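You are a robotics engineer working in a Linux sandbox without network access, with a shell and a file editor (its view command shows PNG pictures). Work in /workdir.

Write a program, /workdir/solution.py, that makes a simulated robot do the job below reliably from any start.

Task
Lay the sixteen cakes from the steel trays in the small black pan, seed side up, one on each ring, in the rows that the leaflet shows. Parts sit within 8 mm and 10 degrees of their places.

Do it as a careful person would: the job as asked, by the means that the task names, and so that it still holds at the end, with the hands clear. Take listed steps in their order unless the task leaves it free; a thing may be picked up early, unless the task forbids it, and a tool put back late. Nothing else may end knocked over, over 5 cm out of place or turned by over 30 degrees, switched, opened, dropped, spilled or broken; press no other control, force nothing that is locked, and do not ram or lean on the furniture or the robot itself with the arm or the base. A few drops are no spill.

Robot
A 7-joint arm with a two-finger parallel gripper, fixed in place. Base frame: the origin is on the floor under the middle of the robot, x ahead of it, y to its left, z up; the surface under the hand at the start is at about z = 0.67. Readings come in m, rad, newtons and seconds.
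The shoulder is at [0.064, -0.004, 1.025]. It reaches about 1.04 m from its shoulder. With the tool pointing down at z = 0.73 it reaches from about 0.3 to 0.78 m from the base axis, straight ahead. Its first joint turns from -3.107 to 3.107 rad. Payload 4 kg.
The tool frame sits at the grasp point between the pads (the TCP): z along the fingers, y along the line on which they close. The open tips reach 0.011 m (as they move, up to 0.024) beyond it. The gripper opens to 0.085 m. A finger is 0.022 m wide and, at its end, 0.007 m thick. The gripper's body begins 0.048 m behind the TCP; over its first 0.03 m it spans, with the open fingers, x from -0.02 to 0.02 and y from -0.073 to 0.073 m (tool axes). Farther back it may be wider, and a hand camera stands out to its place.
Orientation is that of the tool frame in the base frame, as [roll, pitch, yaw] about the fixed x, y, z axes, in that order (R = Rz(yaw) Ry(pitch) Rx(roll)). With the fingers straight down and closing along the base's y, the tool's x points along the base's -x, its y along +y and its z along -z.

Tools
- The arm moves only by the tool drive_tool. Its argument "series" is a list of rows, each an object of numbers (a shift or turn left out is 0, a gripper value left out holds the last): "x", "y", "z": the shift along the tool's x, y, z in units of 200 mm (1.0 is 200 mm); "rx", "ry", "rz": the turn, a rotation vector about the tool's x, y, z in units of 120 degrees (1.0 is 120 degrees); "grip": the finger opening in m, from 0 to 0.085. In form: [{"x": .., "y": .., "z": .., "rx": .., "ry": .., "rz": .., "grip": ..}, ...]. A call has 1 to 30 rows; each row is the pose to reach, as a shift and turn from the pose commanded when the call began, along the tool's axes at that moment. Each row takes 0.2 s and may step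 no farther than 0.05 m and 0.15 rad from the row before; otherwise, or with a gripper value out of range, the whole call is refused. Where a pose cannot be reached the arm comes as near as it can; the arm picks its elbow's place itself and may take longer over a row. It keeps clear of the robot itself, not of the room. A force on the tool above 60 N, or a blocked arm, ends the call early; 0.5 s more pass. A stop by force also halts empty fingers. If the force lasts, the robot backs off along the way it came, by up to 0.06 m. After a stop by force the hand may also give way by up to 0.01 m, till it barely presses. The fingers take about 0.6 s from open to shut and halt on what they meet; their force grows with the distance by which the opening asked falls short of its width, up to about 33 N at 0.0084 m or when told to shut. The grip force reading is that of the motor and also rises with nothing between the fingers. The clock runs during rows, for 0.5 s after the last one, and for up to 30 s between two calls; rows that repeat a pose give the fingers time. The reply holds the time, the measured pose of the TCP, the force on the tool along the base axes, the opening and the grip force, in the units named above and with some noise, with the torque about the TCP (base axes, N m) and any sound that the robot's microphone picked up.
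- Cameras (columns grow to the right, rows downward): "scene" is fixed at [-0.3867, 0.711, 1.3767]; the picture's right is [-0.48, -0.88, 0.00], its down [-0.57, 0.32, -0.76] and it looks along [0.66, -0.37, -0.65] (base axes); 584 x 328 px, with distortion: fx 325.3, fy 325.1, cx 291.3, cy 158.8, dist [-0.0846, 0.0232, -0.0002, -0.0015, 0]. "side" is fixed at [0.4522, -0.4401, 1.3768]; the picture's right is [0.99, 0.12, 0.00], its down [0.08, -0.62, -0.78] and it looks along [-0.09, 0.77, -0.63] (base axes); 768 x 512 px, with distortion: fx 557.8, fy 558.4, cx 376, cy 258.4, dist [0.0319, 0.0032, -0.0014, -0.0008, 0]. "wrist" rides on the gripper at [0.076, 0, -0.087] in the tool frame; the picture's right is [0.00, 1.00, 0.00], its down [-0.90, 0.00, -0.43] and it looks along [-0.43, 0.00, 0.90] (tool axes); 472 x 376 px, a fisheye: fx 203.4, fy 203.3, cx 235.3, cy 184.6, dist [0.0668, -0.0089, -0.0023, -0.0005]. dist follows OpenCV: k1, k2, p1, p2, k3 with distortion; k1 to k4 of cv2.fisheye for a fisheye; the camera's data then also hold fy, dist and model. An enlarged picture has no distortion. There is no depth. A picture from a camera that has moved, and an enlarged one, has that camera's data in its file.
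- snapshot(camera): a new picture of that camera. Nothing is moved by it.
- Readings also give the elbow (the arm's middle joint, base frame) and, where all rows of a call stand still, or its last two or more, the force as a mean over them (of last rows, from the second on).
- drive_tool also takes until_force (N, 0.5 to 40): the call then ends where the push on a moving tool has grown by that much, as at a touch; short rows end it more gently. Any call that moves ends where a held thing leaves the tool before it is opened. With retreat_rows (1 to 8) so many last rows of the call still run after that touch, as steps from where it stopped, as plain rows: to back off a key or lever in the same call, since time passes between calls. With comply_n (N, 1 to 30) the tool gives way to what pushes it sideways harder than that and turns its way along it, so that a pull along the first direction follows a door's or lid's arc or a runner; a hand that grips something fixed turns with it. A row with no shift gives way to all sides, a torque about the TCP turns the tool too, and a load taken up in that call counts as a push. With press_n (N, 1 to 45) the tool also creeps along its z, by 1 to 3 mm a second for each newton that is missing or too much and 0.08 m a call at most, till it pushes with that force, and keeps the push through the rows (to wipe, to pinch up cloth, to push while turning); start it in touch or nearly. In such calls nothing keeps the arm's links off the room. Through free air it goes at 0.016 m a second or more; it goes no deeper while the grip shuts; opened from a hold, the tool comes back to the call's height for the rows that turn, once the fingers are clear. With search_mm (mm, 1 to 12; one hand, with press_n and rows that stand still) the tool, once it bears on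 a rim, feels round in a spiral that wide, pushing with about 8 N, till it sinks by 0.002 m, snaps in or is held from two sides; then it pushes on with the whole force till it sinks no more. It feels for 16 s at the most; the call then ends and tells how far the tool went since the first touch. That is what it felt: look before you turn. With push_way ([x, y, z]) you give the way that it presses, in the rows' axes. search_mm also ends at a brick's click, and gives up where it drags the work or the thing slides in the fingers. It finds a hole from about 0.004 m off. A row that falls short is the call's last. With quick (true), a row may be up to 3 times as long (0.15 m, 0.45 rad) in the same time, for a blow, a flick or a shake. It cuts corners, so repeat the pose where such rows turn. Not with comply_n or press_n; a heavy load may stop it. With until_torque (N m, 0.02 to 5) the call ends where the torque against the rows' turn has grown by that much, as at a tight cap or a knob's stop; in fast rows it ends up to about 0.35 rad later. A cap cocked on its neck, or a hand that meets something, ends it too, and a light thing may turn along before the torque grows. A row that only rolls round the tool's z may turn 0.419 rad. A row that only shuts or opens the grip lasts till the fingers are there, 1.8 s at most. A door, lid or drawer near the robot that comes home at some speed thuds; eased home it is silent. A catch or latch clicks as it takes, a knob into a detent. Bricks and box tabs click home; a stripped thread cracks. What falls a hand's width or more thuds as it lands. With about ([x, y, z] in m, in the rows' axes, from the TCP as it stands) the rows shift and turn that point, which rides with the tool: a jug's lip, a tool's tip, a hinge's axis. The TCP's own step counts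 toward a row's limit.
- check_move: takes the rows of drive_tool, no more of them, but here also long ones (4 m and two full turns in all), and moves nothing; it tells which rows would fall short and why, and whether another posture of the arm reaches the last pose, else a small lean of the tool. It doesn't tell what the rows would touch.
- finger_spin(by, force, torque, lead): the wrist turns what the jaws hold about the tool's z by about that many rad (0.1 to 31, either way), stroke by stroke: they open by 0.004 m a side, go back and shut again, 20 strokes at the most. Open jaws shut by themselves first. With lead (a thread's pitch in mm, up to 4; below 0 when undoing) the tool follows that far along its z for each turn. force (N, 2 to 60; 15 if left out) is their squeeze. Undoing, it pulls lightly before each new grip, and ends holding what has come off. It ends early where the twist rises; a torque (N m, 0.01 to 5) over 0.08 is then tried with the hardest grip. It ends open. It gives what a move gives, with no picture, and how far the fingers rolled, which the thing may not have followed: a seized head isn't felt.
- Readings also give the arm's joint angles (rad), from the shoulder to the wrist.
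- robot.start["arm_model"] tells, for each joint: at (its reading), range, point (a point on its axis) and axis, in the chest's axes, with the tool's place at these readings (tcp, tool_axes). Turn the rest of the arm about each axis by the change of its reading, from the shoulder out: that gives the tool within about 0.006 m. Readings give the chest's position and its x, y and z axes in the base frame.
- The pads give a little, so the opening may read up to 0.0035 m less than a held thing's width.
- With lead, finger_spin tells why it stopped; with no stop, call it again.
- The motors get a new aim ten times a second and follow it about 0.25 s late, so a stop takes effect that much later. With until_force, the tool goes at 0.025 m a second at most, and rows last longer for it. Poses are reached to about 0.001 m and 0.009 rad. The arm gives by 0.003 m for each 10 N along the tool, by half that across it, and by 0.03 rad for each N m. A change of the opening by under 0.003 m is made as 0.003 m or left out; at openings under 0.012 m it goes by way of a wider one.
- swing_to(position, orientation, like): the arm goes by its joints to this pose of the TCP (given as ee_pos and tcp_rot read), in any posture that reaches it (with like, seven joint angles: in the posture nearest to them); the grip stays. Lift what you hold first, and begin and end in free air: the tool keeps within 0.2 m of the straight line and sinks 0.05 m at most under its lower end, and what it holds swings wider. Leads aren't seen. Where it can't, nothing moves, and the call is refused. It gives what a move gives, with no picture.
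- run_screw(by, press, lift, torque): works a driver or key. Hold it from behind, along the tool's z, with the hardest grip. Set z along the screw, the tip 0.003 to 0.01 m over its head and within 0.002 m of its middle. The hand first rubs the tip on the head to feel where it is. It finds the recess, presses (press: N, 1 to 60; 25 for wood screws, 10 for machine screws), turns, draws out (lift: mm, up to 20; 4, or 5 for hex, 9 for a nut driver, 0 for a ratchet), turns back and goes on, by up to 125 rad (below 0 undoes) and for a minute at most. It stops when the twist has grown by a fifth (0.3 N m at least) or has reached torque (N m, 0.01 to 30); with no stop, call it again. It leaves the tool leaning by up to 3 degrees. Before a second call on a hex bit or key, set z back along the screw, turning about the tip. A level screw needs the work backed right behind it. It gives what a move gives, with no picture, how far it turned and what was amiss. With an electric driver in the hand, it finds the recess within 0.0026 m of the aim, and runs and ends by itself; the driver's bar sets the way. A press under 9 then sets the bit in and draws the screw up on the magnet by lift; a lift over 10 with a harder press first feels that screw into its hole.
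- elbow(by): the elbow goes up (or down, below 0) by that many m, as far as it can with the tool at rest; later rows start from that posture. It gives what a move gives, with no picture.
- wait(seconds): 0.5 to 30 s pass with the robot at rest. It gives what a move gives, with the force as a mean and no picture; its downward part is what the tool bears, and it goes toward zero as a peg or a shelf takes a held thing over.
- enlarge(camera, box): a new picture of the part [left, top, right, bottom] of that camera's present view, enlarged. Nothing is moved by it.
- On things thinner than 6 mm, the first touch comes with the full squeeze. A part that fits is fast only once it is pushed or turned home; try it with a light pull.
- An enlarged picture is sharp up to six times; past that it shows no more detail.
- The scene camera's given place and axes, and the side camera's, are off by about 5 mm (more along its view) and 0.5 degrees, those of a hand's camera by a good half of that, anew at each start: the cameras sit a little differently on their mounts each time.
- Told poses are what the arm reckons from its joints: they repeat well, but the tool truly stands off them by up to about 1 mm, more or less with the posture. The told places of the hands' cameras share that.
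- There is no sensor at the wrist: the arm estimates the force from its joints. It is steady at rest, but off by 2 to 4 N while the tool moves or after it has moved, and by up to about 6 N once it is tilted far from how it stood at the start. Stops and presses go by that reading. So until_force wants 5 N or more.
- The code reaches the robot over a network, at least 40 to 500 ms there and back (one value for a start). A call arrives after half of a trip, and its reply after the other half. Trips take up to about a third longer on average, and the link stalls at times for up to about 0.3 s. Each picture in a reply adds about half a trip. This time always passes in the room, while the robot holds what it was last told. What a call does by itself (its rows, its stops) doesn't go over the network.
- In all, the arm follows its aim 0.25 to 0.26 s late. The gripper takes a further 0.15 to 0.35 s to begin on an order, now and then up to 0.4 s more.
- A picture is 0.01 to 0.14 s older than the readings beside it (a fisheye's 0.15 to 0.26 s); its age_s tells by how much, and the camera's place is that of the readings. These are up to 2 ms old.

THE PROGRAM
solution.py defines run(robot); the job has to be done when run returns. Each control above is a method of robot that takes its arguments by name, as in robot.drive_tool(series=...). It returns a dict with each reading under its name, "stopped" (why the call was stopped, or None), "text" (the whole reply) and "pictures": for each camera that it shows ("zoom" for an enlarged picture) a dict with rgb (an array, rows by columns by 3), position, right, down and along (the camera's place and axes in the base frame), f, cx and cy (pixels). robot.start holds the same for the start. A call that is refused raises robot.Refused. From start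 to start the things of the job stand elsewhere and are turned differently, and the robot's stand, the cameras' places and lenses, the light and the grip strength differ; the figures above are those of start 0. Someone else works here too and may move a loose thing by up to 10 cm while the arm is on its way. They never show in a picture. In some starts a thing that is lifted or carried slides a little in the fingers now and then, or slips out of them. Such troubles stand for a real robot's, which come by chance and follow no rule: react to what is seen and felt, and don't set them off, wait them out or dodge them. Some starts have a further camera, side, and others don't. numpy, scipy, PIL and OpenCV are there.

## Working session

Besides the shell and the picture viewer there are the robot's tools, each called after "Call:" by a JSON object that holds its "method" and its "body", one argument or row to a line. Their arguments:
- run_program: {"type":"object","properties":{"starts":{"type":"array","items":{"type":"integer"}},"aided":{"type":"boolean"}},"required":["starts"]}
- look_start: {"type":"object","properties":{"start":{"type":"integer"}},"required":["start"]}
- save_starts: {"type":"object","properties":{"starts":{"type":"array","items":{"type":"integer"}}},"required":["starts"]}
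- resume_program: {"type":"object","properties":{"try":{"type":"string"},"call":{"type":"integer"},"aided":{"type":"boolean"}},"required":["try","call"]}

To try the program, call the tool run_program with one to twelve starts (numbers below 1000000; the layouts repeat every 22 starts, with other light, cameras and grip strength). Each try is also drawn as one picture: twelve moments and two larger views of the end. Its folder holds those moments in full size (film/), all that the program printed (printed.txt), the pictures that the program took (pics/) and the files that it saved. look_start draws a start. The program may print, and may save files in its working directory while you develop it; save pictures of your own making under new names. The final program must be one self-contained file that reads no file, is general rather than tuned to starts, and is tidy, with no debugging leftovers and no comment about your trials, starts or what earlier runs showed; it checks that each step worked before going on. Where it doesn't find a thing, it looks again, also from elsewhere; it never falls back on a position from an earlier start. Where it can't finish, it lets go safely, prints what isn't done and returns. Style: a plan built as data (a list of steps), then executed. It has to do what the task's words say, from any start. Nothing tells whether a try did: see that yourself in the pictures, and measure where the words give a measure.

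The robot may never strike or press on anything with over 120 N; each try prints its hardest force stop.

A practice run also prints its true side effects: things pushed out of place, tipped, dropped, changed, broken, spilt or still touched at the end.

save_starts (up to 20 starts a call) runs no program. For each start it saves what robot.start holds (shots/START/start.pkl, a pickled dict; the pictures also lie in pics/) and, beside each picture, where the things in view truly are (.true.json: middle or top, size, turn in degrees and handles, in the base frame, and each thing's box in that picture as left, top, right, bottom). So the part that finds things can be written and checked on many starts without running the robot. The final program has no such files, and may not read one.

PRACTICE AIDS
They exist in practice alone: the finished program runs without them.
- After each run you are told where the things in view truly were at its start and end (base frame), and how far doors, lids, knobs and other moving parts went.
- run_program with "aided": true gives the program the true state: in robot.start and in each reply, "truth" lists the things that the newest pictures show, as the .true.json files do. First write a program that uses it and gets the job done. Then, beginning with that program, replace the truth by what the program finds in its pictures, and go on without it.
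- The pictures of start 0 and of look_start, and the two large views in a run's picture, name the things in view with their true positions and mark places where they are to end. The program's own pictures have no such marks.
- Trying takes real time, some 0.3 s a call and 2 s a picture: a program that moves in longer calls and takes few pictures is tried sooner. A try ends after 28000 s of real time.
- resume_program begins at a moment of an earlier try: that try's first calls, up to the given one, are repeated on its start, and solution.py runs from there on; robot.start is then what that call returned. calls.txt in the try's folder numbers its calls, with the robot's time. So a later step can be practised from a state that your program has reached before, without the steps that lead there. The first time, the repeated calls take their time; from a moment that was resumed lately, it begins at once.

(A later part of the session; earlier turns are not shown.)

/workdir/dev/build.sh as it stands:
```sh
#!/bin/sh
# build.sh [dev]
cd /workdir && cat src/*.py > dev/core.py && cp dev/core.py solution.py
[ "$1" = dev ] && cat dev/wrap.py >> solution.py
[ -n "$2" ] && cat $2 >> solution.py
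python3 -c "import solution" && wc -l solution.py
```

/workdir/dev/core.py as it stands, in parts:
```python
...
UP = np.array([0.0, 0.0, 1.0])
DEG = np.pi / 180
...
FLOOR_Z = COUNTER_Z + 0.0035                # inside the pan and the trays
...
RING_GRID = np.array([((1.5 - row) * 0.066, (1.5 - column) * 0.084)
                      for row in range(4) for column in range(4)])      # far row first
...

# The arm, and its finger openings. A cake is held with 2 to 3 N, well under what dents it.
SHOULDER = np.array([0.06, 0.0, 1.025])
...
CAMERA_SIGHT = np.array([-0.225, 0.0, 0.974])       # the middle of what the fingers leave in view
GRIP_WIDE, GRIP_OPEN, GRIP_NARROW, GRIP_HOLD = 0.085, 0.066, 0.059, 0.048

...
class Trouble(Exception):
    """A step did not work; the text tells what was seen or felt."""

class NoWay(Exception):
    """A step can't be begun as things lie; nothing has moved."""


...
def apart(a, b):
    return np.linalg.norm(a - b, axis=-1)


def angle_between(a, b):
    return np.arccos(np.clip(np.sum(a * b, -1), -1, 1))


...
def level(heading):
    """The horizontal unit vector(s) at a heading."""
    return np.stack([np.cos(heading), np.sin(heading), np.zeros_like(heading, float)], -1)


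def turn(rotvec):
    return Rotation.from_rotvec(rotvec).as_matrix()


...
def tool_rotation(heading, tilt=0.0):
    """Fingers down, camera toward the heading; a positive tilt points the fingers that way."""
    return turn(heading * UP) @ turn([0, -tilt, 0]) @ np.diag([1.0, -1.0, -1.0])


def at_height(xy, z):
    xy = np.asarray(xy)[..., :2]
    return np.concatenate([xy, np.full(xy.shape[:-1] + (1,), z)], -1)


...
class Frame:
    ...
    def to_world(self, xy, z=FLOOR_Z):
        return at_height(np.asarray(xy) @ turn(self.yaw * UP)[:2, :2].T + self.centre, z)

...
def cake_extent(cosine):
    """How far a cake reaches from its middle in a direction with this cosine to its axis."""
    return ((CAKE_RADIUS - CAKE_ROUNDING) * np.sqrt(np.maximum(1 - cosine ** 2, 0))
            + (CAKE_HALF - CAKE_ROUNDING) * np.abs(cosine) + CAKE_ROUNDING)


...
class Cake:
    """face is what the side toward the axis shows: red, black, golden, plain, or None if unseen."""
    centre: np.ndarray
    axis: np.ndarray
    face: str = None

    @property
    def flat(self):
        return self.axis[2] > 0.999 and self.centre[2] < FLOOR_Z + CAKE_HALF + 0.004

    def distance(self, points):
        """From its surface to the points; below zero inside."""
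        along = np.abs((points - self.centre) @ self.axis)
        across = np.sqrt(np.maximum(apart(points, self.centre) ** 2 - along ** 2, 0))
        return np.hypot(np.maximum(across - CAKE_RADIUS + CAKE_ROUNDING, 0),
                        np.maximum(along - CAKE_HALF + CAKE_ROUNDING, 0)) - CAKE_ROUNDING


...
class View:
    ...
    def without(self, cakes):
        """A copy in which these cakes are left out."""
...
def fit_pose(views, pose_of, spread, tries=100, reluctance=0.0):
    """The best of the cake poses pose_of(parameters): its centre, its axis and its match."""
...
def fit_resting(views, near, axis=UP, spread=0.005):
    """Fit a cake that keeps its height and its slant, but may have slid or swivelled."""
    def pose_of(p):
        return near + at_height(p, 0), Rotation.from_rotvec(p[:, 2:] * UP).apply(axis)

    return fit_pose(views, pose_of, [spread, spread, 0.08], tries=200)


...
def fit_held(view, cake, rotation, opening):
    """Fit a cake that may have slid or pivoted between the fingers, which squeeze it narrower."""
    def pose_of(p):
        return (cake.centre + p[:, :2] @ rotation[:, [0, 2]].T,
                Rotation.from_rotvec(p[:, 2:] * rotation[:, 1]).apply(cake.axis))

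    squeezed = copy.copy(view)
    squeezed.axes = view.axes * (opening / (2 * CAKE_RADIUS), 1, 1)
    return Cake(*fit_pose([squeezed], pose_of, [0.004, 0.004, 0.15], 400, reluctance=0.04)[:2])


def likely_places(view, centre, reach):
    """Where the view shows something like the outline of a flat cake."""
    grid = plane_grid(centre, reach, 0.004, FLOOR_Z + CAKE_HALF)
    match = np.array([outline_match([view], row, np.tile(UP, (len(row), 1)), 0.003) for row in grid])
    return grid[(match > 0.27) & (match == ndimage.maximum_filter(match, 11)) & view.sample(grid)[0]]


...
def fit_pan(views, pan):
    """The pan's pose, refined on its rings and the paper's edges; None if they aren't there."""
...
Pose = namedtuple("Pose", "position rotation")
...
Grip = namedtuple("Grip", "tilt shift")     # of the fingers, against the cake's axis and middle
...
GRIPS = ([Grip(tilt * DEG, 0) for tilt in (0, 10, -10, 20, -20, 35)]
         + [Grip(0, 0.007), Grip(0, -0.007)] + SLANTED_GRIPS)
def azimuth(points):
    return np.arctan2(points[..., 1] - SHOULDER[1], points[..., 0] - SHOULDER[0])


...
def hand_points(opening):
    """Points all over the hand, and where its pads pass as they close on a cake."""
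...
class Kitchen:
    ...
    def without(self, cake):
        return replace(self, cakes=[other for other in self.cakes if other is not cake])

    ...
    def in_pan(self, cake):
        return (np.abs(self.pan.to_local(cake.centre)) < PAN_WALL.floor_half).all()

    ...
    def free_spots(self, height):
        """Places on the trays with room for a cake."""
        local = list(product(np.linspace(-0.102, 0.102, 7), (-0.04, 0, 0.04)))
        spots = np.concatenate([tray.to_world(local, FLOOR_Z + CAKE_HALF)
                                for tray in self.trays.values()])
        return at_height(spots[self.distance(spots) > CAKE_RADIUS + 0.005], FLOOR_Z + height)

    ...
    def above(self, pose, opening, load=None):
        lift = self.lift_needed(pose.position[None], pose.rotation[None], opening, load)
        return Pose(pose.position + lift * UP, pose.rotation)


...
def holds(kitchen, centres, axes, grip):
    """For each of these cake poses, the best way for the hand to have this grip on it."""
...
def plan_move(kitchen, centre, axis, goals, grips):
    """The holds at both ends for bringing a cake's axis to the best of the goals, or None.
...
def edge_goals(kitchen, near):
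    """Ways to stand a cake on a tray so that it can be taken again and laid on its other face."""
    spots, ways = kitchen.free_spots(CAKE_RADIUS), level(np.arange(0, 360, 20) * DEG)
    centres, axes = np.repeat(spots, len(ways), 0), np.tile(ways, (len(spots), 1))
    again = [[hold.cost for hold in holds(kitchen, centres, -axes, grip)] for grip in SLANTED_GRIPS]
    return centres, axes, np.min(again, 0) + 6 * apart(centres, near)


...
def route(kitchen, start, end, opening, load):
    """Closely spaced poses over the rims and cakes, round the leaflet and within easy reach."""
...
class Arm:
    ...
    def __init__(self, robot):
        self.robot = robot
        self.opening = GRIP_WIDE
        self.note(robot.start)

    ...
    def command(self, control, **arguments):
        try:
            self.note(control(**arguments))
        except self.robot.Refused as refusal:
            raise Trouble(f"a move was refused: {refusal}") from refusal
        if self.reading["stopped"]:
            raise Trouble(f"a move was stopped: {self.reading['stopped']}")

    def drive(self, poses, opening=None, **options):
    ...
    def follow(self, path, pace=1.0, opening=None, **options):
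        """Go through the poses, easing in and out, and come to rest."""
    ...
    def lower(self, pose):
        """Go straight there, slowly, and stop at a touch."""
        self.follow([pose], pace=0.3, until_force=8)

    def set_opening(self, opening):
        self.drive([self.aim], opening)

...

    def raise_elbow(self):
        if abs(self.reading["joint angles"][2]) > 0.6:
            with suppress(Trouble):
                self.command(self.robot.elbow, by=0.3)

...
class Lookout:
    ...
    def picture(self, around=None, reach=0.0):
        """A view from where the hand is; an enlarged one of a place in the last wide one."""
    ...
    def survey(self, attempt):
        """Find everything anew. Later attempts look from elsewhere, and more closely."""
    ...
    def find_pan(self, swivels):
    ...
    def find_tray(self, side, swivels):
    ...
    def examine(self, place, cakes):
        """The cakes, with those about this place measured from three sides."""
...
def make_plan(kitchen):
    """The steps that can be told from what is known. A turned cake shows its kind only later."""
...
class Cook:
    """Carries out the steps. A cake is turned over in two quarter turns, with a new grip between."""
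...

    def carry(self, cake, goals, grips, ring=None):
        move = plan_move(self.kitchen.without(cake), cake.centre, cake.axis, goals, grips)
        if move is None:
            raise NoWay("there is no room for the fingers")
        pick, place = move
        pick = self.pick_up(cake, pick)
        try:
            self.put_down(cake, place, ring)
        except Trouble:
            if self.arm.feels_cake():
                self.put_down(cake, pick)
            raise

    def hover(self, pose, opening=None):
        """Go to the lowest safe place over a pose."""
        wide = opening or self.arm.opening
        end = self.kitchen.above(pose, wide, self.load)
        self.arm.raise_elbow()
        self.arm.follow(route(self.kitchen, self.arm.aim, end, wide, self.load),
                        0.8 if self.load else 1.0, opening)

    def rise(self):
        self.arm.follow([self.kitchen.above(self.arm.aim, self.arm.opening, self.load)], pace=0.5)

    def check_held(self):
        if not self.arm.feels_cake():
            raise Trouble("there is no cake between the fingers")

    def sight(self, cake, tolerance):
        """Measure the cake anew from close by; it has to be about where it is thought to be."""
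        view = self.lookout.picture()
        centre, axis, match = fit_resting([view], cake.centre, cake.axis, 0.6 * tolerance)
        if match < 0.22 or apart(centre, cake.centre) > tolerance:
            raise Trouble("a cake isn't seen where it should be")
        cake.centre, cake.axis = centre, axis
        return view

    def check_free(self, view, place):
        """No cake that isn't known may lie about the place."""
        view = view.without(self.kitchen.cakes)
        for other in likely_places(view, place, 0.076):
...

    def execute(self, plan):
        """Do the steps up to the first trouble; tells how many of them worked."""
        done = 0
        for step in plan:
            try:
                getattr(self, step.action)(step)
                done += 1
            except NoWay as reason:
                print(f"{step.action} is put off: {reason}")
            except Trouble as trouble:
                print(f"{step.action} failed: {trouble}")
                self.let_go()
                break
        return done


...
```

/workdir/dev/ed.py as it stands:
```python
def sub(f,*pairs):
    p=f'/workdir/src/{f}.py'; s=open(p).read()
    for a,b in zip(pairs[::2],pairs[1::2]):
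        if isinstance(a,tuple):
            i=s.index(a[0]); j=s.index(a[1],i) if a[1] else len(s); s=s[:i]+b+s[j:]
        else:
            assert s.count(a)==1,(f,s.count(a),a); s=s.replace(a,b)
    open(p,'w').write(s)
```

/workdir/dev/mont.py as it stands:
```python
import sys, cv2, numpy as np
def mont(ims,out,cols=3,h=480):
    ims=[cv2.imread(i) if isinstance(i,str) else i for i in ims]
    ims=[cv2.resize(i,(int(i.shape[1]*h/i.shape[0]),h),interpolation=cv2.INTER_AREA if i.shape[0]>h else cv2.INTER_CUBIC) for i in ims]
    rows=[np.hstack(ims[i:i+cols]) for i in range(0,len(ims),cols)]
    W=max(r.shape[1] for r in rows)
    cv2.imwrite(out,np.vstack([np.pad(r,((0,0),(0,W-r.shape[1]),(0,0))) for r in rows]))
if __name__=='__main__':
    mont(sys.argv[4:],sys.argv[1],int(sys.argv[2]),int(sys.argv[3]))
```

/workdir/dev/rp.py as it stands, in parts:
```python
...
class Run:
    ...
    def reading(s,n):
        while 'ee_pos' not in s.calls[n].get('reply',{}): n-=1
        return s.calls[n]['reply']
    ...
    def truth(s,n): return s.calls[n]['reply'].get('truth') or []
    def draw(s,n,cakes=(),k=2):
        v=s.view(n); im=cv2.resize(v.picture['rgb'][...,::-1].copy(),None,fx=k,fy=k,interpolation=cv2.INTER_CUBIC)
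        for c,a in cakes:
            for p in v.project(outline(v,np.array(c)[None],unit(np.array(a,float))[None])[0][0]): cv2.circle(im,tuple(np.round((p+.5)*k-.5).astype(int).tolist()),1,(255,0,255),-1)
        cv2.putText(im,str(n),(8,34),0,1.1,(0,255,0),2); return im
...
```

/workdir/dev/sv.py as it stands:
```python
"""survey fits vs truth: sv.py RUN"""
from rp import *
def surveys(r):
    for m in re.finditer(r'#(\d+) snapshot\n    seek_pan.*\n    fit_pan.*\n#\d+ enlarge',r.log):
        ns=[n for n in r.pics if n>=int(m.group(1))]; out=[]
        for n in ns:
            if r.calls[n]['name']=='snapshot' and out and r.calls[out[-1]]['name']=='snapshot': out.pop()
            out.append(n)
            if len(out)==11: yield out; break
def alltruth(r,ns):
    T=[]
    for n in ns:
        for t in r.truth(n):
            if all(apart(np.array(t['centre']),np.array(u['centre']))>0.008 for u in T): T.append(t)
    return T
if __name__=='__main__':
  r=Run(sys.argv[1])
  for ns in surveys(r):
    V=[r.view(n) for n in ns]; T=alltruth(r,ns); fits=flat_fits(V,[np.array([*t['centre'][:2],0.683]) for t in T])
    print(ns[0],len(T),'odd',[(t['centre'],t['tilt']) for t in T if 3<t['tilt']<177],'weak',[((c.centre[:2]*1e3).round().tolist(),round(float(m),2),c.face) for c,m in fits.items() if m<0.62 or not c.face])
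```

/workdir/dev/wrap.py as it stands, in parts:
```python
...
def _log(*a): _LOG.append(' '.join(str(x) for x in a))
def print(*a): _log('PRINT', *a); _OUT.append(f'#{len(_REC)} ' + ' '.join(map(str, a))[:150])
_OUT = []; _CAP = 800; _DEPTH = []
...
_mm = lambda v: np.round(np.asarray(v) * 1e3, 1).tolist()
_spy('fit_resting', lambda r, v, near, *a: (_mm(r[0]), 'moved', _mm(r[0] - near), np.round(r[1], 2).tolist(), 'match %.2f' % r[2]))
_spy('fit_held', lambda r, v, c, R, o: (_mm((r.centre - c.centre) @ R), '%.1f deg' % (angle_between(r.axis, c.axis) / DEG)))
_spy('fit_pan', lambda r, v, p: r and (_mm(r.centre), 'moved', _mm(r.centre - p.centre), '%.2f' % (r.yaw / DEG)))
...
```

```bash
cd /workdir/dev; python3 - <<'E'
from ed import sub
sub('a_head','GRIP_WIDE, GRIP_OPEN, GRIP_NARROW, GRIP_HOLD = 0.085, 0.066, 0.059, 0.048','GRIP_WIDE, GRIP_OPEN, GRIP_NARROW = 0.085, 0.066, 0.059\nGRIP_HOLDS = (0.0495, 0.0491, 0.0499, 0.0493, 0.0497)',
 'A cake is held with 2 to 3 N,','A cake is held with 1 to 3 N,',
 '''class NoWay(Exception):''','''class LostTouch(Trouble):
    """A move was stopped because the fingers no longer felt their load."""


class NoWay(Exception):''')
sub('f_arm','''        self.opening = GRIP_WIDE
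''','''        self.opening, self.holds = GRIP_WIDE, GRIP_HOLDS
''',
'''    @property
    def wound_up''','''    @property
    def closed(self):
        return self.opening in GRIP_HOLDS

    @property
    def feels_cake(self):
        return self.closed and self.reading["grasp_force"] > 0.45

    @property
    def wound_up''',
'''        if self.reading["stopped"]:
            raise Trouble(f"a move was stopped: {self.reading['stopped']}")
''','''        stop = self.reading["stopped"]
        if stop:
            raise (LostTouch if "left the tool" in stop else Trouble)(f"a move was {stop}")
''',
('    def set_opening','    def raise_elbow'),'''    def grip(self):
        """Close lightly, and make sure during a very slow first lift that the jaws are at rest.

        On a soft thing they may hunt to and fro, which would drop it. Then they open and try a
        slightly different width.
        """
        pose, opening = self.aim, self.opening
        for _ in range(12):
            with suppress(LostTouch):
                self.drive([pose], self.holds[0])
                self.drive([Pose(pose.position + 0.00015 * k * UP, pose.rotation) for k in range(12)])
                if -0.002 < self.reading["opening"] - self.opening < 0.00085:
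                    return
            self.holds = self.holds[1:] + self.holds[:1]
            self.release(pose, opening)
        raise Trouble("the fingers don't come to rest on the cake")

    def release(self, pose, opening):
        for _ in range(4):
            with suppress(LostTouch):
                self.drive([pose], opening)
                if self.reading["opening"] > opening - 0.003:
                    return
        raise Trouble("the fingers don't open")

''')
sub('c_cake','''    return Cake(*fit_pose([squeezed], pose_of, [0.004, 0.004, 0.15], 400, reluctance=0.04)[:2])
''','''    centre, axis, match = fit_pose([squeezed], pose_of, [0.004, 0.004, 0.15], 400, reluctance=0.04)
    return Cake(centre, axis), match
''')
sub('h_job',('    def carry(','    def execute'),'''    def carry(self, cake, goals, grips, ring=None):
        move = plan_move(self.kitchen.without(cake), cake.centre, cake.axis, goals, grips)
        if move is None:
            raise NoWay("there is no room for the fingers")
        pick, place = move
        pick = self.pick_up(cake, pick)
        try:
            self.put_down(cake, place, ring)
        except Trouble:
            if self.load:
                self.put_down(cake, pick)
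            raise

    def hover(self, pose, opening=None):
        """Go to the lowest safe place over a pose."""
        wide = opening or self.arm.opening
        end = self.kitchen.above(pose, wide, self.load)
        self.arm.raise_elbow()
        self.arm.follow(route(self.kitchen, self.arm.aim, end, wide, self.load),
                        0.8 if self.load else 1.0, opening)

    def rise(self):
        self.arm.follow([self.kitchen.above(self.arm.aim, self.arm.opening, self.load)], pace=0.5)

    def loaded(self, move, *arguments):
        """Make a move with the cake. So light a grip may pass for a lost one: look, and go on."""
        for _ in range(6):
            try:
                move(*arguments)
                return
            except LostTouch:
                self.see_load()
        raise Trouble("the cake sits too loosely in the fingers")

    def see_load(self):
        """Measure how the cake sits in the fingers; gives the view and the cake as it hangs."""
        view = self.lookout.picture()
        position, rotation = self.arm.pose
        held = Cake(position + rotation @ self.load.centre, rotation @ self.load.axis)
        held, match = fit_held(view, held, rotation, self.arm.reading["opening"])
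        if match < (0.1 if self.arm.feels_cake else 0.3):
            self.load = None
            raise Trouble("there is no cake between the fingers")
        self.load = Cake((held.centre - position) @ rotation, held.axis @ rotation)
        return view.without([held]), held

    def sight(self, cake, tolerance):
        """Measure the cake anew from close by; it has to be about where it is thought to be."""
        view = self.lookout.picture()
        centre, axis, match = fit_resting([view], cake.centre, cake.axis, 0.6 * tolerance)
        if match < 0.22 or apart(centre, cake.centre) > tolerance:
            raise Trouble("a cake isn't seen where it should be")
        cake.centre, cake.axis = centre, axis
        return view

    def check_free(self, view, place):
        """No cake that isn't known may lie about the place."""
        view = view.without(self.kitchen.cakes)
        for other in likely_places(view, place, 0.076):
            if apart(other, place) < 0.072 and fit_resting([view], other)[2] > 0.48:
                raise Trouble("a cake has got into the way")

    def pick_up(self, cake, hold):
        """Take and lift the cake; gives the hold as it was made."""
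        self.hover(Pose(hold.centre - hold.rotation @ hold.offset, hold.rotation), hold.opening)
        self.check_free(self.sight(cake, 0.006), cake.centre)
        swivel = np.arctan2(np.cross(hold.axis, cake.axis)[2], hold.axis[:2] @ cake.axis[:2] + 0.05)
        hold = hold._replace(centre=cake.centre, axis=cake.axis,
                             rotation=turn(swivel * UP) @ hold.rotation)
        self.arm.lower(Pose(hold.centre - hold.rotation @ hold.offset, hold.rotation))
        position, rotation = self.arm.pose
        self.arm.grip()
        self.load = Cake((cake.centre - position) @ rotation * (1, 0, 1), cake.axis @ rotation)
        self.kitchen.cakes.remove(cake)
        self.loaded(self.rise)
        if not self.arm.feels_cake:
            self.see_load()
        return hold

    def put_down(self, cake, hold, ring=None):
        self.loaded(self.hover, Pose(hold.centre - hold.rotation @ self.load.centre, hold.rotation))
        (view, held), goal = self.see_load(), hold.centre
        if ring is not None:
            pan = fit_pan([view.without(self.kitchen.cakes)], self.kitchen.pan)
            if pan is None or apart(pan.to_world(RING_GRID[ring], goal[2]), goal) > 0.004:
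                raise Trouble("the pan isn't seen where it should be")
            goal = pan.to_world(RING_GRID[ring], goal[2])
        self.check_free(view, goal)
        position, rotation = self.arm.pose
        position = position + goal - held.centre
        tips = (hand_points(self.arm.opening) @ rotation[2]).min()
        position[2] = max(position[2] + 0.0005, FLOOR_Z - tips)
        self.loaded(self.arm.lower, Pose(position, rotation))
        self.load, cake.centre, cake.axis = None, goal, hold.axis
        self.kitchen.cakes.append(cake)
        self.arm.release(self.arm.aim, hold.opening)
        self.rise()
        self.sight(cake, 0.008 if cake.flat else 0.025)     # on its edge it may roll a little

    def let_go(self):
        """After trouble: set down what is still held where the hand is, open, and rise."""
        if self.load:
            position, rotation = self.arm.pose
            lowest = rotation[2] @ self.load.centre - cake_extent(rotation[2] @ self.load.axis)
            with suppress(Trouble):
                self.loaded(self.arm.lower, Pose(at_height(position, FLOOR_Z + 0.001 - lowest), rotation))
        self.load = None
        with suppress(Trouble):
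            if self.arm.closed:
                self.arm.release(self.arm.aim, GRIP_NARROW)
        with suppress(Trouble):
            self.rise()

''')
s=open('wrap.py').read()
s=s.replace("(_mm((r.centre - c.centre) @ R), '%.1f deg' % (angle_between(r.axis, c.axis) / DEG))","(_mm((r[0].centre - c.centre) @ R), '%.1f deg' % (angle_between(r[0].axis, c.axis) / DEG), '%.2f' % r[1])")
s=s.replace("' '.join(map(str, a))[:150]","' '.join(map(str, a))[:95]")
open('wrap.py','w').write(s)
E
./build.sh dev
cat > t4.py <<'E'
"""fit_held match with and without a cake in the fingers"""
from rp import *
for name in sys.argv[1:]:
    r=Run(name); A=[];B=[]
    for n in r.pics:
        if r.calls[n]['name']!='snapshot': continue
        P=r.pose(n); d=r.reading(n)
        if P.position[2]>0.79 or d['opening']>0.07: continue
        T=r.truth(n); c=P.position+P.rotation@np.array([0,0,0.014]); t=min(T,key=lambda t:apart(np.array(t['centre']),c))
        if abs(P.rotation[2,0])>0.2: continue
        h,m=fit_held(r.view(n),Cake(c,UP),P.rotation,0.0495)
        if d['opening']<0.052: A.append((m,*((h.centre-t['centre'])@P.rotation*1e3)))
        else: B.append(m)
    A=np.array(A); print(name,'held',np.sort(A[:,0])[[0,1,2,-1]],'err mean',A[:,1:].mean(0),'sd',A[:,1:].std(0),'empty',np.sort(B)[-4:])
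E
python3 t4.py 013_start1 013_start2 013_start19 008_start3
```

```text
1507 solution.py
013_start1 held [0.437 0.527 0.57  0.772] err mean [-0.052 -0.016 -1.47 ] sd [0.52  0.328 1.736] empty [0.156 0.177 0.186 0.193]
013_start2 held [0.48  0.481 0.485 0.743] err mean [ 0.253 -0.327 -1.203] sd [0.735 0.347 1.561] empty [0.18  0.191 0.204 0.265]
013_start19 held [0.532 0.556 0.581 0.581] err mean [-0.462  0.199 -0.145] sd [0.328 0.243 1.073] empty [0.132 0.133 0.134 0.155]
008_start3 held [0.474 0.478 0.487 0.75 ] err mean [-0.305  0.373 -1.526] sd [1.089 0.485 2.227] empty [0.191 0.247 0.247 0.25 ]
```

```bash
cd /workdir/dev; cat > x5.py <<'E'

def _mess(cook, rnd, kinds):
    k = cook.kitchen; arm = cook.arm; used = []
    for kind in kinds:
        side = rnd.choice([1, -1])
        loose = [c for c in k.cakes if not k.in_pan(c) and all(apart(c.centre[:2], u[:2]) > 0.085 for u in used)]
        if not loose: break
        cake = loose[rnd.integers(len(loose))]
        for _ in range(50):
            side = rnd.choice([1, -1]); rest = k.without(cake).cakes
            if kind == 'pan': at = k.pan.to_world((rnd.uniform(-.12, .12), side * (0.189 + rnd.uniform(-.028, .028))))
            elif kind == 'tray': at = k.trays[side].to_world((rnd.uniform(-.12, .12), -side * (0.098 + rnd.uniform(-.022, .022))))
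            elif kind == 'cake': at = rest[rnd.integers(len(rest))].centre + level(rnd.uniform(0, 7)) * rnd.uniform(0, 0.045)
            else: s = k.free_spots(0); at = s[rnd.integers(len(s))]
            if all(apart(at[:2], u[:2]) > 0.09 for u in used): break
        grip = Grip(48 * DEG, 0) if kind == 'edge' else GRIPS[0]
        hold = holds(k.without(cake), cake.centre[None], UP[None], grip)[0]
        if not np.isfinite(hold.cost): continue
        try:
            cook.pick_up(cake, hold); R = tool_rotation(azimuth(at))
            if kind == 'edge':
                g = edge_goals(k, at); hs = holds(k, g[0], g[1], grip); h = min(hs, key=lambda h: h.cost + 30 * apart(h.centre, at)); R = h.rotation; at = h.centre
            cook.loaded(cook.hover, Pose(at - R @ cook.load.centre, R))
            arm.release(arm.aim, 0.066); used.append(at); cook.load = None
            k.cakes.append(Cake(at_height(at, 0.715), UP))
            cook.rise()
        except Trouble as t: print('mess', t); cook.let_go()

def _run(robot):
    global _CAP; _CAP = 5000
    cook = Cook(robot); k = cook.kitchen; lk = cook.lookout; lk.survey(0)
    cook.execute([s for s in make_plan(k) if s.cake.face == 'golden'][:4])
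    _mess(cook, np.random.default_rng(int(abs(k.pan.centre[0]) * 1e5)), ['cake', 'pan', 'tray', 'cake', 'edge', 'pan', 'cake', 'tray', 'pan', 'edge'])
    lk.find_pan(lk.SWIVELS); lk.find_tray(1, lk.SWIVELS); lk.find_tray(-1, lk.SWIVELS)
    T = []
    for c in _REC[-20:]:
        if c['name'] == 'snapshot':
            for t in c['reply']['truth']:
                if all(apart(np.array(t['centre']), np.array(u['centre'])) > 0.008 for u in T): T.append(t)
    for t in T:
        if 3 < t['tilt'] < 177 or abs(t['centre'][2] - 0.683) > 0.002:
            with suppress(Trouble): lk.examine(at_height(t['centre'], 0.683), [])
E
./build.sh dev dev/x5.py
```

```text
1549 solution.py
```

Call:
{"method": "run_program", "body": {
  "starts": [5,19,36,52],
  "aided": true
}}

```text
start 5: the program ran to its end; ended at 526 s after 243 calls; force stops 0; side effects: none; picture: runs/016_start5/film.png
truly, at the start (base frame, m): red stamped cake middle [0.227, 0.475, 0.683], turned -3.0 degrees; red stamped cake middle [0.675, 0.037, 0.683], turned -149.0 degrees; red stamped cake middle [0.817, 0.099, 0.683], turned -69.0 degrees; red stamped cake middle [0.279, 0.625, 0.683], turned -14.0 degrees; black sesame cake middle [0.718, 0.09, 0.683], turned 166.0 degrees; black sesame cake middle [0.177, 0.432, 0.683], turned -39.0 degrees; black sesame cake middle [0.859, 0.152, 0.683], turned -127.0 degrees; black sesame cake middle [0.228, 0.58, 0.683], turned 152.0 degrees; golden sesame cake middle [0.125, 0.49, 0.683], turned -139.0 degrees; golden sesame cake middle [0.779, 0.046, 0.683], turned -137.0 degrees; golden sesame cake middle [0.329, 0.567, 0.683], turned 9.0 degrees; golden sesame cake middle [0.798, 0.2, 0.683], turned 21.0 degrees; golden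 sesame cake middle [0.737, -0.011, 0.683], turned -41.0 degrees; golden sesame cake middle [0.176, 0.537, 0.683], turned 94.0 degrees; golden sesame cake middle [0.758, 0.145, 0.683], turned -136.0 degrees; golden sesame cake middle [0.279, 0.523, 0.683], turned 41.0 degrees
truly, at the end (base frame, m): red stamped cake middle [0.782, 0.138, 0.683], turned -73.0 degrees; red stamped cake middle [0.314, 0.614, 0.694], turned -31.0 degrees; red stamped cake middle [0.818, 0.099, 0.683], turned -69.0 degrees; red stamped cake middle [0.278, 0.625, 0.683], turned -14.0 degrees; black sesame cake middle [0.664, 0.145, 0.69], turned -178.0 degrees; black sesame cake middle [0.306, 0.533, 0.7], turned -89.0 degrees; black sesame cake middle [0.859, 0.152, 0.683], turned -127.0 degrees; black sesame cake middle [0.759, 0.23, 0.69], turned 142.0 degrees; golden sesame cake middle [0.125, 0.49, 0.683], turned -139.0 degrees; golden sesame cake middle [0.472, 0.092, 0.683], turned -147.0 degrees; golden sesame cake middle [0.35, 0.239, 0.683], turned -132.0 degrees; golden sesame cake middle [0.802, 0.199, 0.683], turned 20.0 degrees; golden sesame cake middle [0.307, 0.48, 0.691], turned 76.0 degrees; golden sesame cake middle [0.337, 0.345, 0.683], turned 63.0 degrees; golden sesame cake middle [0.456, 0.226, 0.683], turned -6.0 degrees; golden sesame cake middle [0.397, 0.286, 0.683], turned 11.0 degrees
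#142 mess the hand fell short by 0.029 m and 0.03 rad
#155 mess the hand fell short by 0.008 m and 0.00 rad
#173 mess a move was stopped in row 8: the force on the tool changed by as much as was asked; the co | calls 243 cpu 47

start 19: the program ran to its end; ended at 470 s after 230 calls; force stops 0; side effects: none; picture: runs/016_start19/film.png
truly, at the start (base frame, m): red stamped cake middle [0.64, -0.038, 0.683], turned -89.0 degrees; red stamped cake middle [0.263, -0.506, 0.683], turned 109.0 degrees; red stamped cake middle [0.294, -0.659, 0.683], turned -172.0 degrees; red stamped cake middle [0.793, -0.079, 0.683], turned -100.0 degrees; black sesame cake middle [0.306, -0.56, 0.683], turned 64.0 degrees; black sesame cake middle [0.593, 0.008, 0.683], turned -125.0 degrees; black sesame cake middle [0.337, -0.711, 0.683], turned 131.0 degrees; black sesame cake middle [0.745, -0.031, 0.683], turned 66.0 degrees; golden sesame cake middle [0.648, 0.064, 0.683], turned 135.0 degrees; golden sesame cake middle [0.25, -0.61, 0.683], turned 121.0 degrees; golden sesame cake middle [0.739, -0.133, 0.683], turned -77.0 degrees; golden sesame cake middle [0.396, -0.661, 0.683], turned -81.0 degrees; golden sesame cake middle [0.203, -0.556, 0.683], turned -143.0 degrees; golden sesame cake middle [0.698, 0.016, 0.683], turned 8.0 degrees; golden sesame cake middle [0.352, -0.61, 0.683], turned 122.0 degrees; golden sesame cake middle [0.691, -0.087, 0.683], turned -45.0 degrees
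truly, at the end (base frame, m): red stamped cake middle [0.643, -0.033, 0.683], turned -88.0 degrees; red stamped cake middle [0.439, -0.242, 0.694], turned 158.0 degrees; red stamped cake middle [0.249, -0.38, 0.692], turned -134.0 degrees; red stamped cake middle [0.793, -0.079, 0.683], turned -100.0 degrees; black sesame cake middle [0.789, -0.129, 0.699], turned -171.0 degrees; black sesame cake middle [0.419, -0.373, 0.683], turned 149.0 degrees; black sesame cake middle [0.337, -0.711, 0.683], turned 131.0 degrees; black sesame cake middle [0.615, -0.081, 0.69], turned 67.0 degrees; golden sesame cake middle [0.291, -0.645, 0.683], turned 31.0 degrees; golden sesame cake middle [0.24, -0.6, 0.683], turned 121.0 degrees; golden sesame cake middle [0.416, -0.172, 0.683], turned 164.0 degrees; golden sesame cake middle [0.396, -0.661, 0.683], turned -81.0 degrees; golden sesame cake middle [0.403, -0.606, 0.689], turned -130.0 degrees; golden sesame cake middle [0.522, -0.16, 0.683], turned -3.0 degrees; golden sesame cake middle [0.397, -0.286, 0.683], turned 167.0 degrees; golden sesame cake middle [0.464, -0.218, 0.683], turned -65.0 degrees
#131 mess a cake isn't seen where it should be
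#152 mess a cake isn't seen where it should be
#155 mess a cake isn't seen where it should be | calls 230 cpu 48

start 36: the program ran to its end; ended at 615 s after 261 calls; force stops 0; side effects: none; picture: runs/016_start36/film.png
truly, at the start (base frame, m): red stamped cake middle [0.131, 0.593, 0.683], turned -1.0 degrees; red stamped cake middle [0.525, 0.071, 0.683], turned -145.0 degrees; red stamped cake middle [0.663, 0.143, 0.683], turned -66.0 degrees; red stamped cake middle [0.178, 0.745, 0.683], turned -12.0 degrees; black sesame cake middle [0.564, 0.128, 0.683], turned 170.0 degrees; black sesame cake middle [0.083, 0.548, 0.683], turned -37.0 degrees; black sesame cake middle [0.701, 0.199, 0.683], turned -123.0 degrees; black sesame cake middle [0.128, 0.698, 0.683], turned 154.0 degrees; golden sesame cake middle [0.029, 0.605, 0.683], turned -137.0 degrees; golden sesame cake middle [0.628, 0.088, 0.683], turned -133.0 degrees; golden sesame cake middle [0.23, 0.689, 0.683], turned 11.0 degrees; golden sesame cake middle [0.637, 0.242, 0.683], turned 25.0 degrees; golden sesame cake middle [0.59, 0.028, 0.683], turned -37.0 degrees; golden sesame cake middle [0.079, 0.653, 0.683], turned 96.0 degrees; golden sesame cake middle [0.6, 0.185, 0.683], turned -132.0 degrees; golden sesame cake middle [0.182, 0.643, 0.683], turned 43.0 degrees
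truly, at the end (base frame, m): red stamped cake middle [0.127, 0.595, 0.683], turned -4.0 degrees; red stamped cake middle [0.117, 0.508, 0.692], turned -78.0 degrees; red stamped cake middle [0.184, 0.669, 0.699], turned 74.0 degrees; red stamped cake middle [0.645, 0.114, 0.7], turned 10.0 degrees; black sesame cake middle [0.392, 0.219, 0.683], turned -167.0 degrees; black sesame cake middle [0.084, 0.548, 0.683], turned -36.0 degrees; black sesame cake middle [0.32, 0.268, 0.683], turned 113.0 degrees; black sesame cake middle [0.128, 0.698, 0.683], turned 154.0 degrees; golden sesame cake middle [0.029, 0.606, 0.683], turned -137.0 degrees; golden sesame cake middle [0.027, 0.571, 0.694], turned -29.0 degrees; golden sesame cake middle [0.242, 0.345, 0.683], turned -109.0 degrees; golden sesame cake middle [0.489, 0.156, 0.689], turned -38.0 degrees; golden sesame cake middle [0.181, 0.589, 0.688], turned 149.0 degrees; golden sesame cake middle [0.231, 0.451, 0.683], turned 76.0 degrees; golden sesame cake middle [0.349, 0.332, 0.683], turned -102.0 degrees; golden sesame cake middle [0.289, 0.392, 0.683], turned 22.0 degrees
 | calls 261 cpu 51

start 52: the program ran to its end; ended at 464 s after 213 calls; force stops 0; side effects: none; picture: runs/016_start52/film.png
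truly, at the start (base frame, m): red stamped cake middle [0.235, 0.486, 0.683], turned 0.0 degrees; red stamped cake middle [0.661, 0.022, 0.683], turned -152.0 degrees; red stamped cake middle [0.807, 0.076, 0.683], turned -73.0 degrees; red stamped cake middle [0.281, 0.638, 0.683], turned -11.0 degrees; black sesame cake middle [0.707, 0.073, 0.683], turned 163.0 degrees; black sesame cake middle [0.187, 0.44, 0.683], turned -36.0 degrees; black sesame cake middle [0.852, 0.126, 0.683], turned -130.0 degrees; black sesame cake middle [0.231, 0.591, 0.683], turned 155.0 degrees; golden sesame cake middle [0.133, 0.496, 0.683], turned -137.0 degrees; golden sesame cake middle [0.765, 0.025, 0.683], turned -140.0 degrees; golden sesame cake middle [0.333, 0.582, 0.683], turned 11.0 degrees; golden sesame cake middle [0.794, 0.177, 0.683], turned 18.0 degrees; golden sesame cake middle [0.72, -0.03, 0.683], turned -44.0 degrees; golden sesame cake middle [0.182, 0.545, 0.683], turned 96.0 degrees; golden sesame cake middle [0.75, 0.125, 0.683], turned -140.0 degrees; golden sesame cake middle [0.285, 0.536, 0.683], turned 43.0 degrees
truly, at the end (base frame, m): red stamped cake middle [0.235, 0.486, 0.683], turned 0.0 degrees; red stamped cake middle [0.665, 0.282, 0.683], turned -141.0 degrees; red stamped cake middle [0.807, 0.076, 0.683], turned -72.0 degrees; red stamped cake middle [0.771, 0.128, 0.683], turned -98.0 degrees; black sesame cake middle [0.783, 0.098, 0.702], turned 155.0 degrees; black sesame cake middle [0.569, 0.046, 0.687], turned 149.0 degrees; black sesame cake middle [0.852, 0.126, 0.683], turned -130.0 degrees; black sesame cake middle [0.188, 0.527, 0.683], turned 153.0 degrees; golden sesame cake middle [0.347, 0.561, 0.683], turned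 -144.0 degrees; golden sesame cake middle [0.437, 0.373, 0.683], turned -68.0 degrees; golden sesame cake middle [0.384, 0.274, 0.683], turned -30.0 degrees; golden sesame cake middle [0.797, 0.174, 0.683], turned 16.0 degrees; golden sesame cake middle [0.762, 0.213, 0.69], turned -34.0 degrees; golden sesame cake middle [0.371, 0.38, 0.683], turned 76.0 degrees; golden sesame cake middle [0.491, 0.262, 0.683], turned -119.0 degrees; golden sesame cake middle [0.431, 0.319, 0.683], turned 13.0 degrees
#89 mess the hand fell short by 0.020 m and 0.03 rad
#130 mess a cake isn't seen where it should be
#138 mess the hand fell short by 0.087 m and 0.03 rad
#165 mess a move was stopped in row 6: the force on the tool changed by as much as was asked; the co | calls 213 cpu 50
```

```bash
cd /workdir/dev
cat > t5.py <<'E'
from rp import *
from sv import alltruth
def exams(r):
    for m in re.finditer(r'#(\d+) enlarge\n(?:    fit_resting.*\n)*    cakes_near',r.log):
        n=int(m.group(1)); yield [k for k in r.pics if k<=n and r.calls[k]['name']=='enlarge'][-3:]
def last_survey(r):
    first=next(exams(r))[0]-1
    return [n for n in r.pics if n<first][-11:]
NAMES=['016_start5','016_start19','016_start36','016_start52']
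if __name__=='__main__':
    ims=[]
    for name in NAMES:
        r=Run(name); ns=last_survey(r); print(name,ns,[((np.array(t['centre'])*1e3).round().astype(int).tolist(),t['tilt']) for t in alltruth(r,ns) if 3<t['tilt']<177 or abs(t['centre'][2]-.683)>.002])
        for e in list(exams(r))[:6]: ims.append(r.draw(e[0],k=1))
    print(r.truth(ns[0])[0])
    mont(ims,'/workdir/v/a.png',6,220)
E
python3 t5.py; grep -B3 "fell short" ../runs/016_start{5,52}/log.txt | cut -c17-200 | grep '#'
```

```text
016_start5 [176, 177, 178, 179, 180, 182, 183, 184, 186, 187, 188] [([314, 614, 694], 34), ([664, 145, 690], 34), ([306, 533, 700], 90), ([759, 230, 690], 160), ([307, 480, 691], 157)]
016_start19 [159, 160, 161, 162, 163, 166, 167, 168, 170, 171, 172] [([439, -242, 694], 38), ([249, -380, 692], 43), ([789, -129, 699], 90), ([615, -81, 690], 159), ([403, -606, 689], 16)]
016_start36 [182, 183, 184, 185, 186, 188, 189, 190, 192, 193, 194] [([117, 508, 692], 27), ([184, 669, 699], 90), ([645, 114, 700], 90), ([27, 571, 694], 142), ([489, 156, 689], 151), ([181, 589, 688], 165)]
016_start52 [169, 170, 171, 172, 173, 175, 176, 177, 179, 180, 181] [([783, 98, 702], 0), ([569, 46, 687], 160), ([762, 213, 690], 19)]
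{'name': 'red stamped cake', 'centre': [0.235, 0.486, 0.683], 'size': [0.053, 0.053, 0.019], 'yaw': 0.0, 'tilt': 0, 'foot_top_z': [0.673, 0.692]}
t5/log.txt-#140 drive_tool 12 t 298.5 [0.2267, 0.4747, 0.6981] F [1.3, 1.5, 1.5] o 0.05 gf 0.4 q [1.4, 0.95, 0.27, 1.66, -0.39, 0.6, 0.39]  
t5/log.txt-#141 drive_tool 7 t 300.7 [0.2267, 0.4748, 0.7651] F [1.0, -0.2, -1.8] o 0.05 gf 0.7 q [1.43, 0.82, 0.33, 1.66, -0.36, 0.73, 0.37]  
t5/log.txt-#142 drive_tool 23 t 306.6 [0.7831, 0.1362, 0.7643] F [1.7, 0.3, -0.7] o 0.05 gf 0.7 q [0.2, 1.48, 0.58, 0.04, -0.58, 1.62, 0.01]  
t5/log.txt-#153 drive_tool 12 t 330.9 [0.2264, 0.5794, 0.6991] F [1.2, 0.2, -0.7] o 0.0496 gf 1.1 q [1.53, 1.12, 0.49, 1.24, -0.56, 0.91, -0.5]  
t5/log.txt-#154 drive_tool 7 t 333.0 [0.2267, 0.5794, 0.7669] F [1.7, 0.3, -1.1] o 0.0496 gf 1.2 q [1.54, 1.02, 0.52, 1.24, -0.51, 1.02, -0.53]  
t5/log.txt-#155 drive_tool 22 t 338.3 [0.7573, 0.2316, 0.7652] F [1.3, 0.4, 0.2] o 0.0496 gf 0.6 q [0.33, 1.48, 0.54, 0.04, -0.54, 1.63, 0.0]  
t52/log.txt-#87 drive_tool 12 t 173.9 [0.2801, 0.6379, 0.6982] F [-1.0, 0.0, -0.3] o 0.0495 gf 1.7 q [1.14, 1.27, -0.29, 0.82, 0.31, 1.09, 0.1]  
t52/log.txt-#88 drive_tool 6 t 176.0 [0.2809, 0.6374, 0.744] F [0.1, 0.7, -2.6] o 0.0495 gf 1.9 q [1.13, 1.2, -0.3, 0.81, 0.3, 1.16, 0.12]  
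t52/log.txt-#89 drive_tool 25 t 181.7 [0.7883, 0.1022, 0.7424] F [-2.4, 2.3, -1.5] o 0.0495 gf 1.7 q [0.14, 1.52, -0.05, 0.04, 0.05, 1.58, 0.0]  
t52/log.txt-#136 drive_tool 12 t 295.1 [0.7064, 0.0739, 0.6988] F [-0.2, 0.9, -1.0] o 0.0492 gf 2.2 q [0.22, 1.19, 0.26, 0.98, -0.28, 1.0, 0.13]  
t52/log.txt-#137 drive_tool 7 t 297.4 [0.7062, 0.0738, 0.7664] F [-1.2, 2.6, -0.8] o 0.0492 gf 2.5 q [0.23, 1.09, 0.29, 0.98, -0.28, 1.11, 0.13]  
t52/log.txt-#138 drive_tool 8 t 299.6 [0.7889, 0.0929, 0.7664] F [-2.6, 0.3, -1.9] o 0.0492 gf 2.8 q [0.13, 1.48, 0.32, 0.04, -0.32, 1.62, -0.01]  
```

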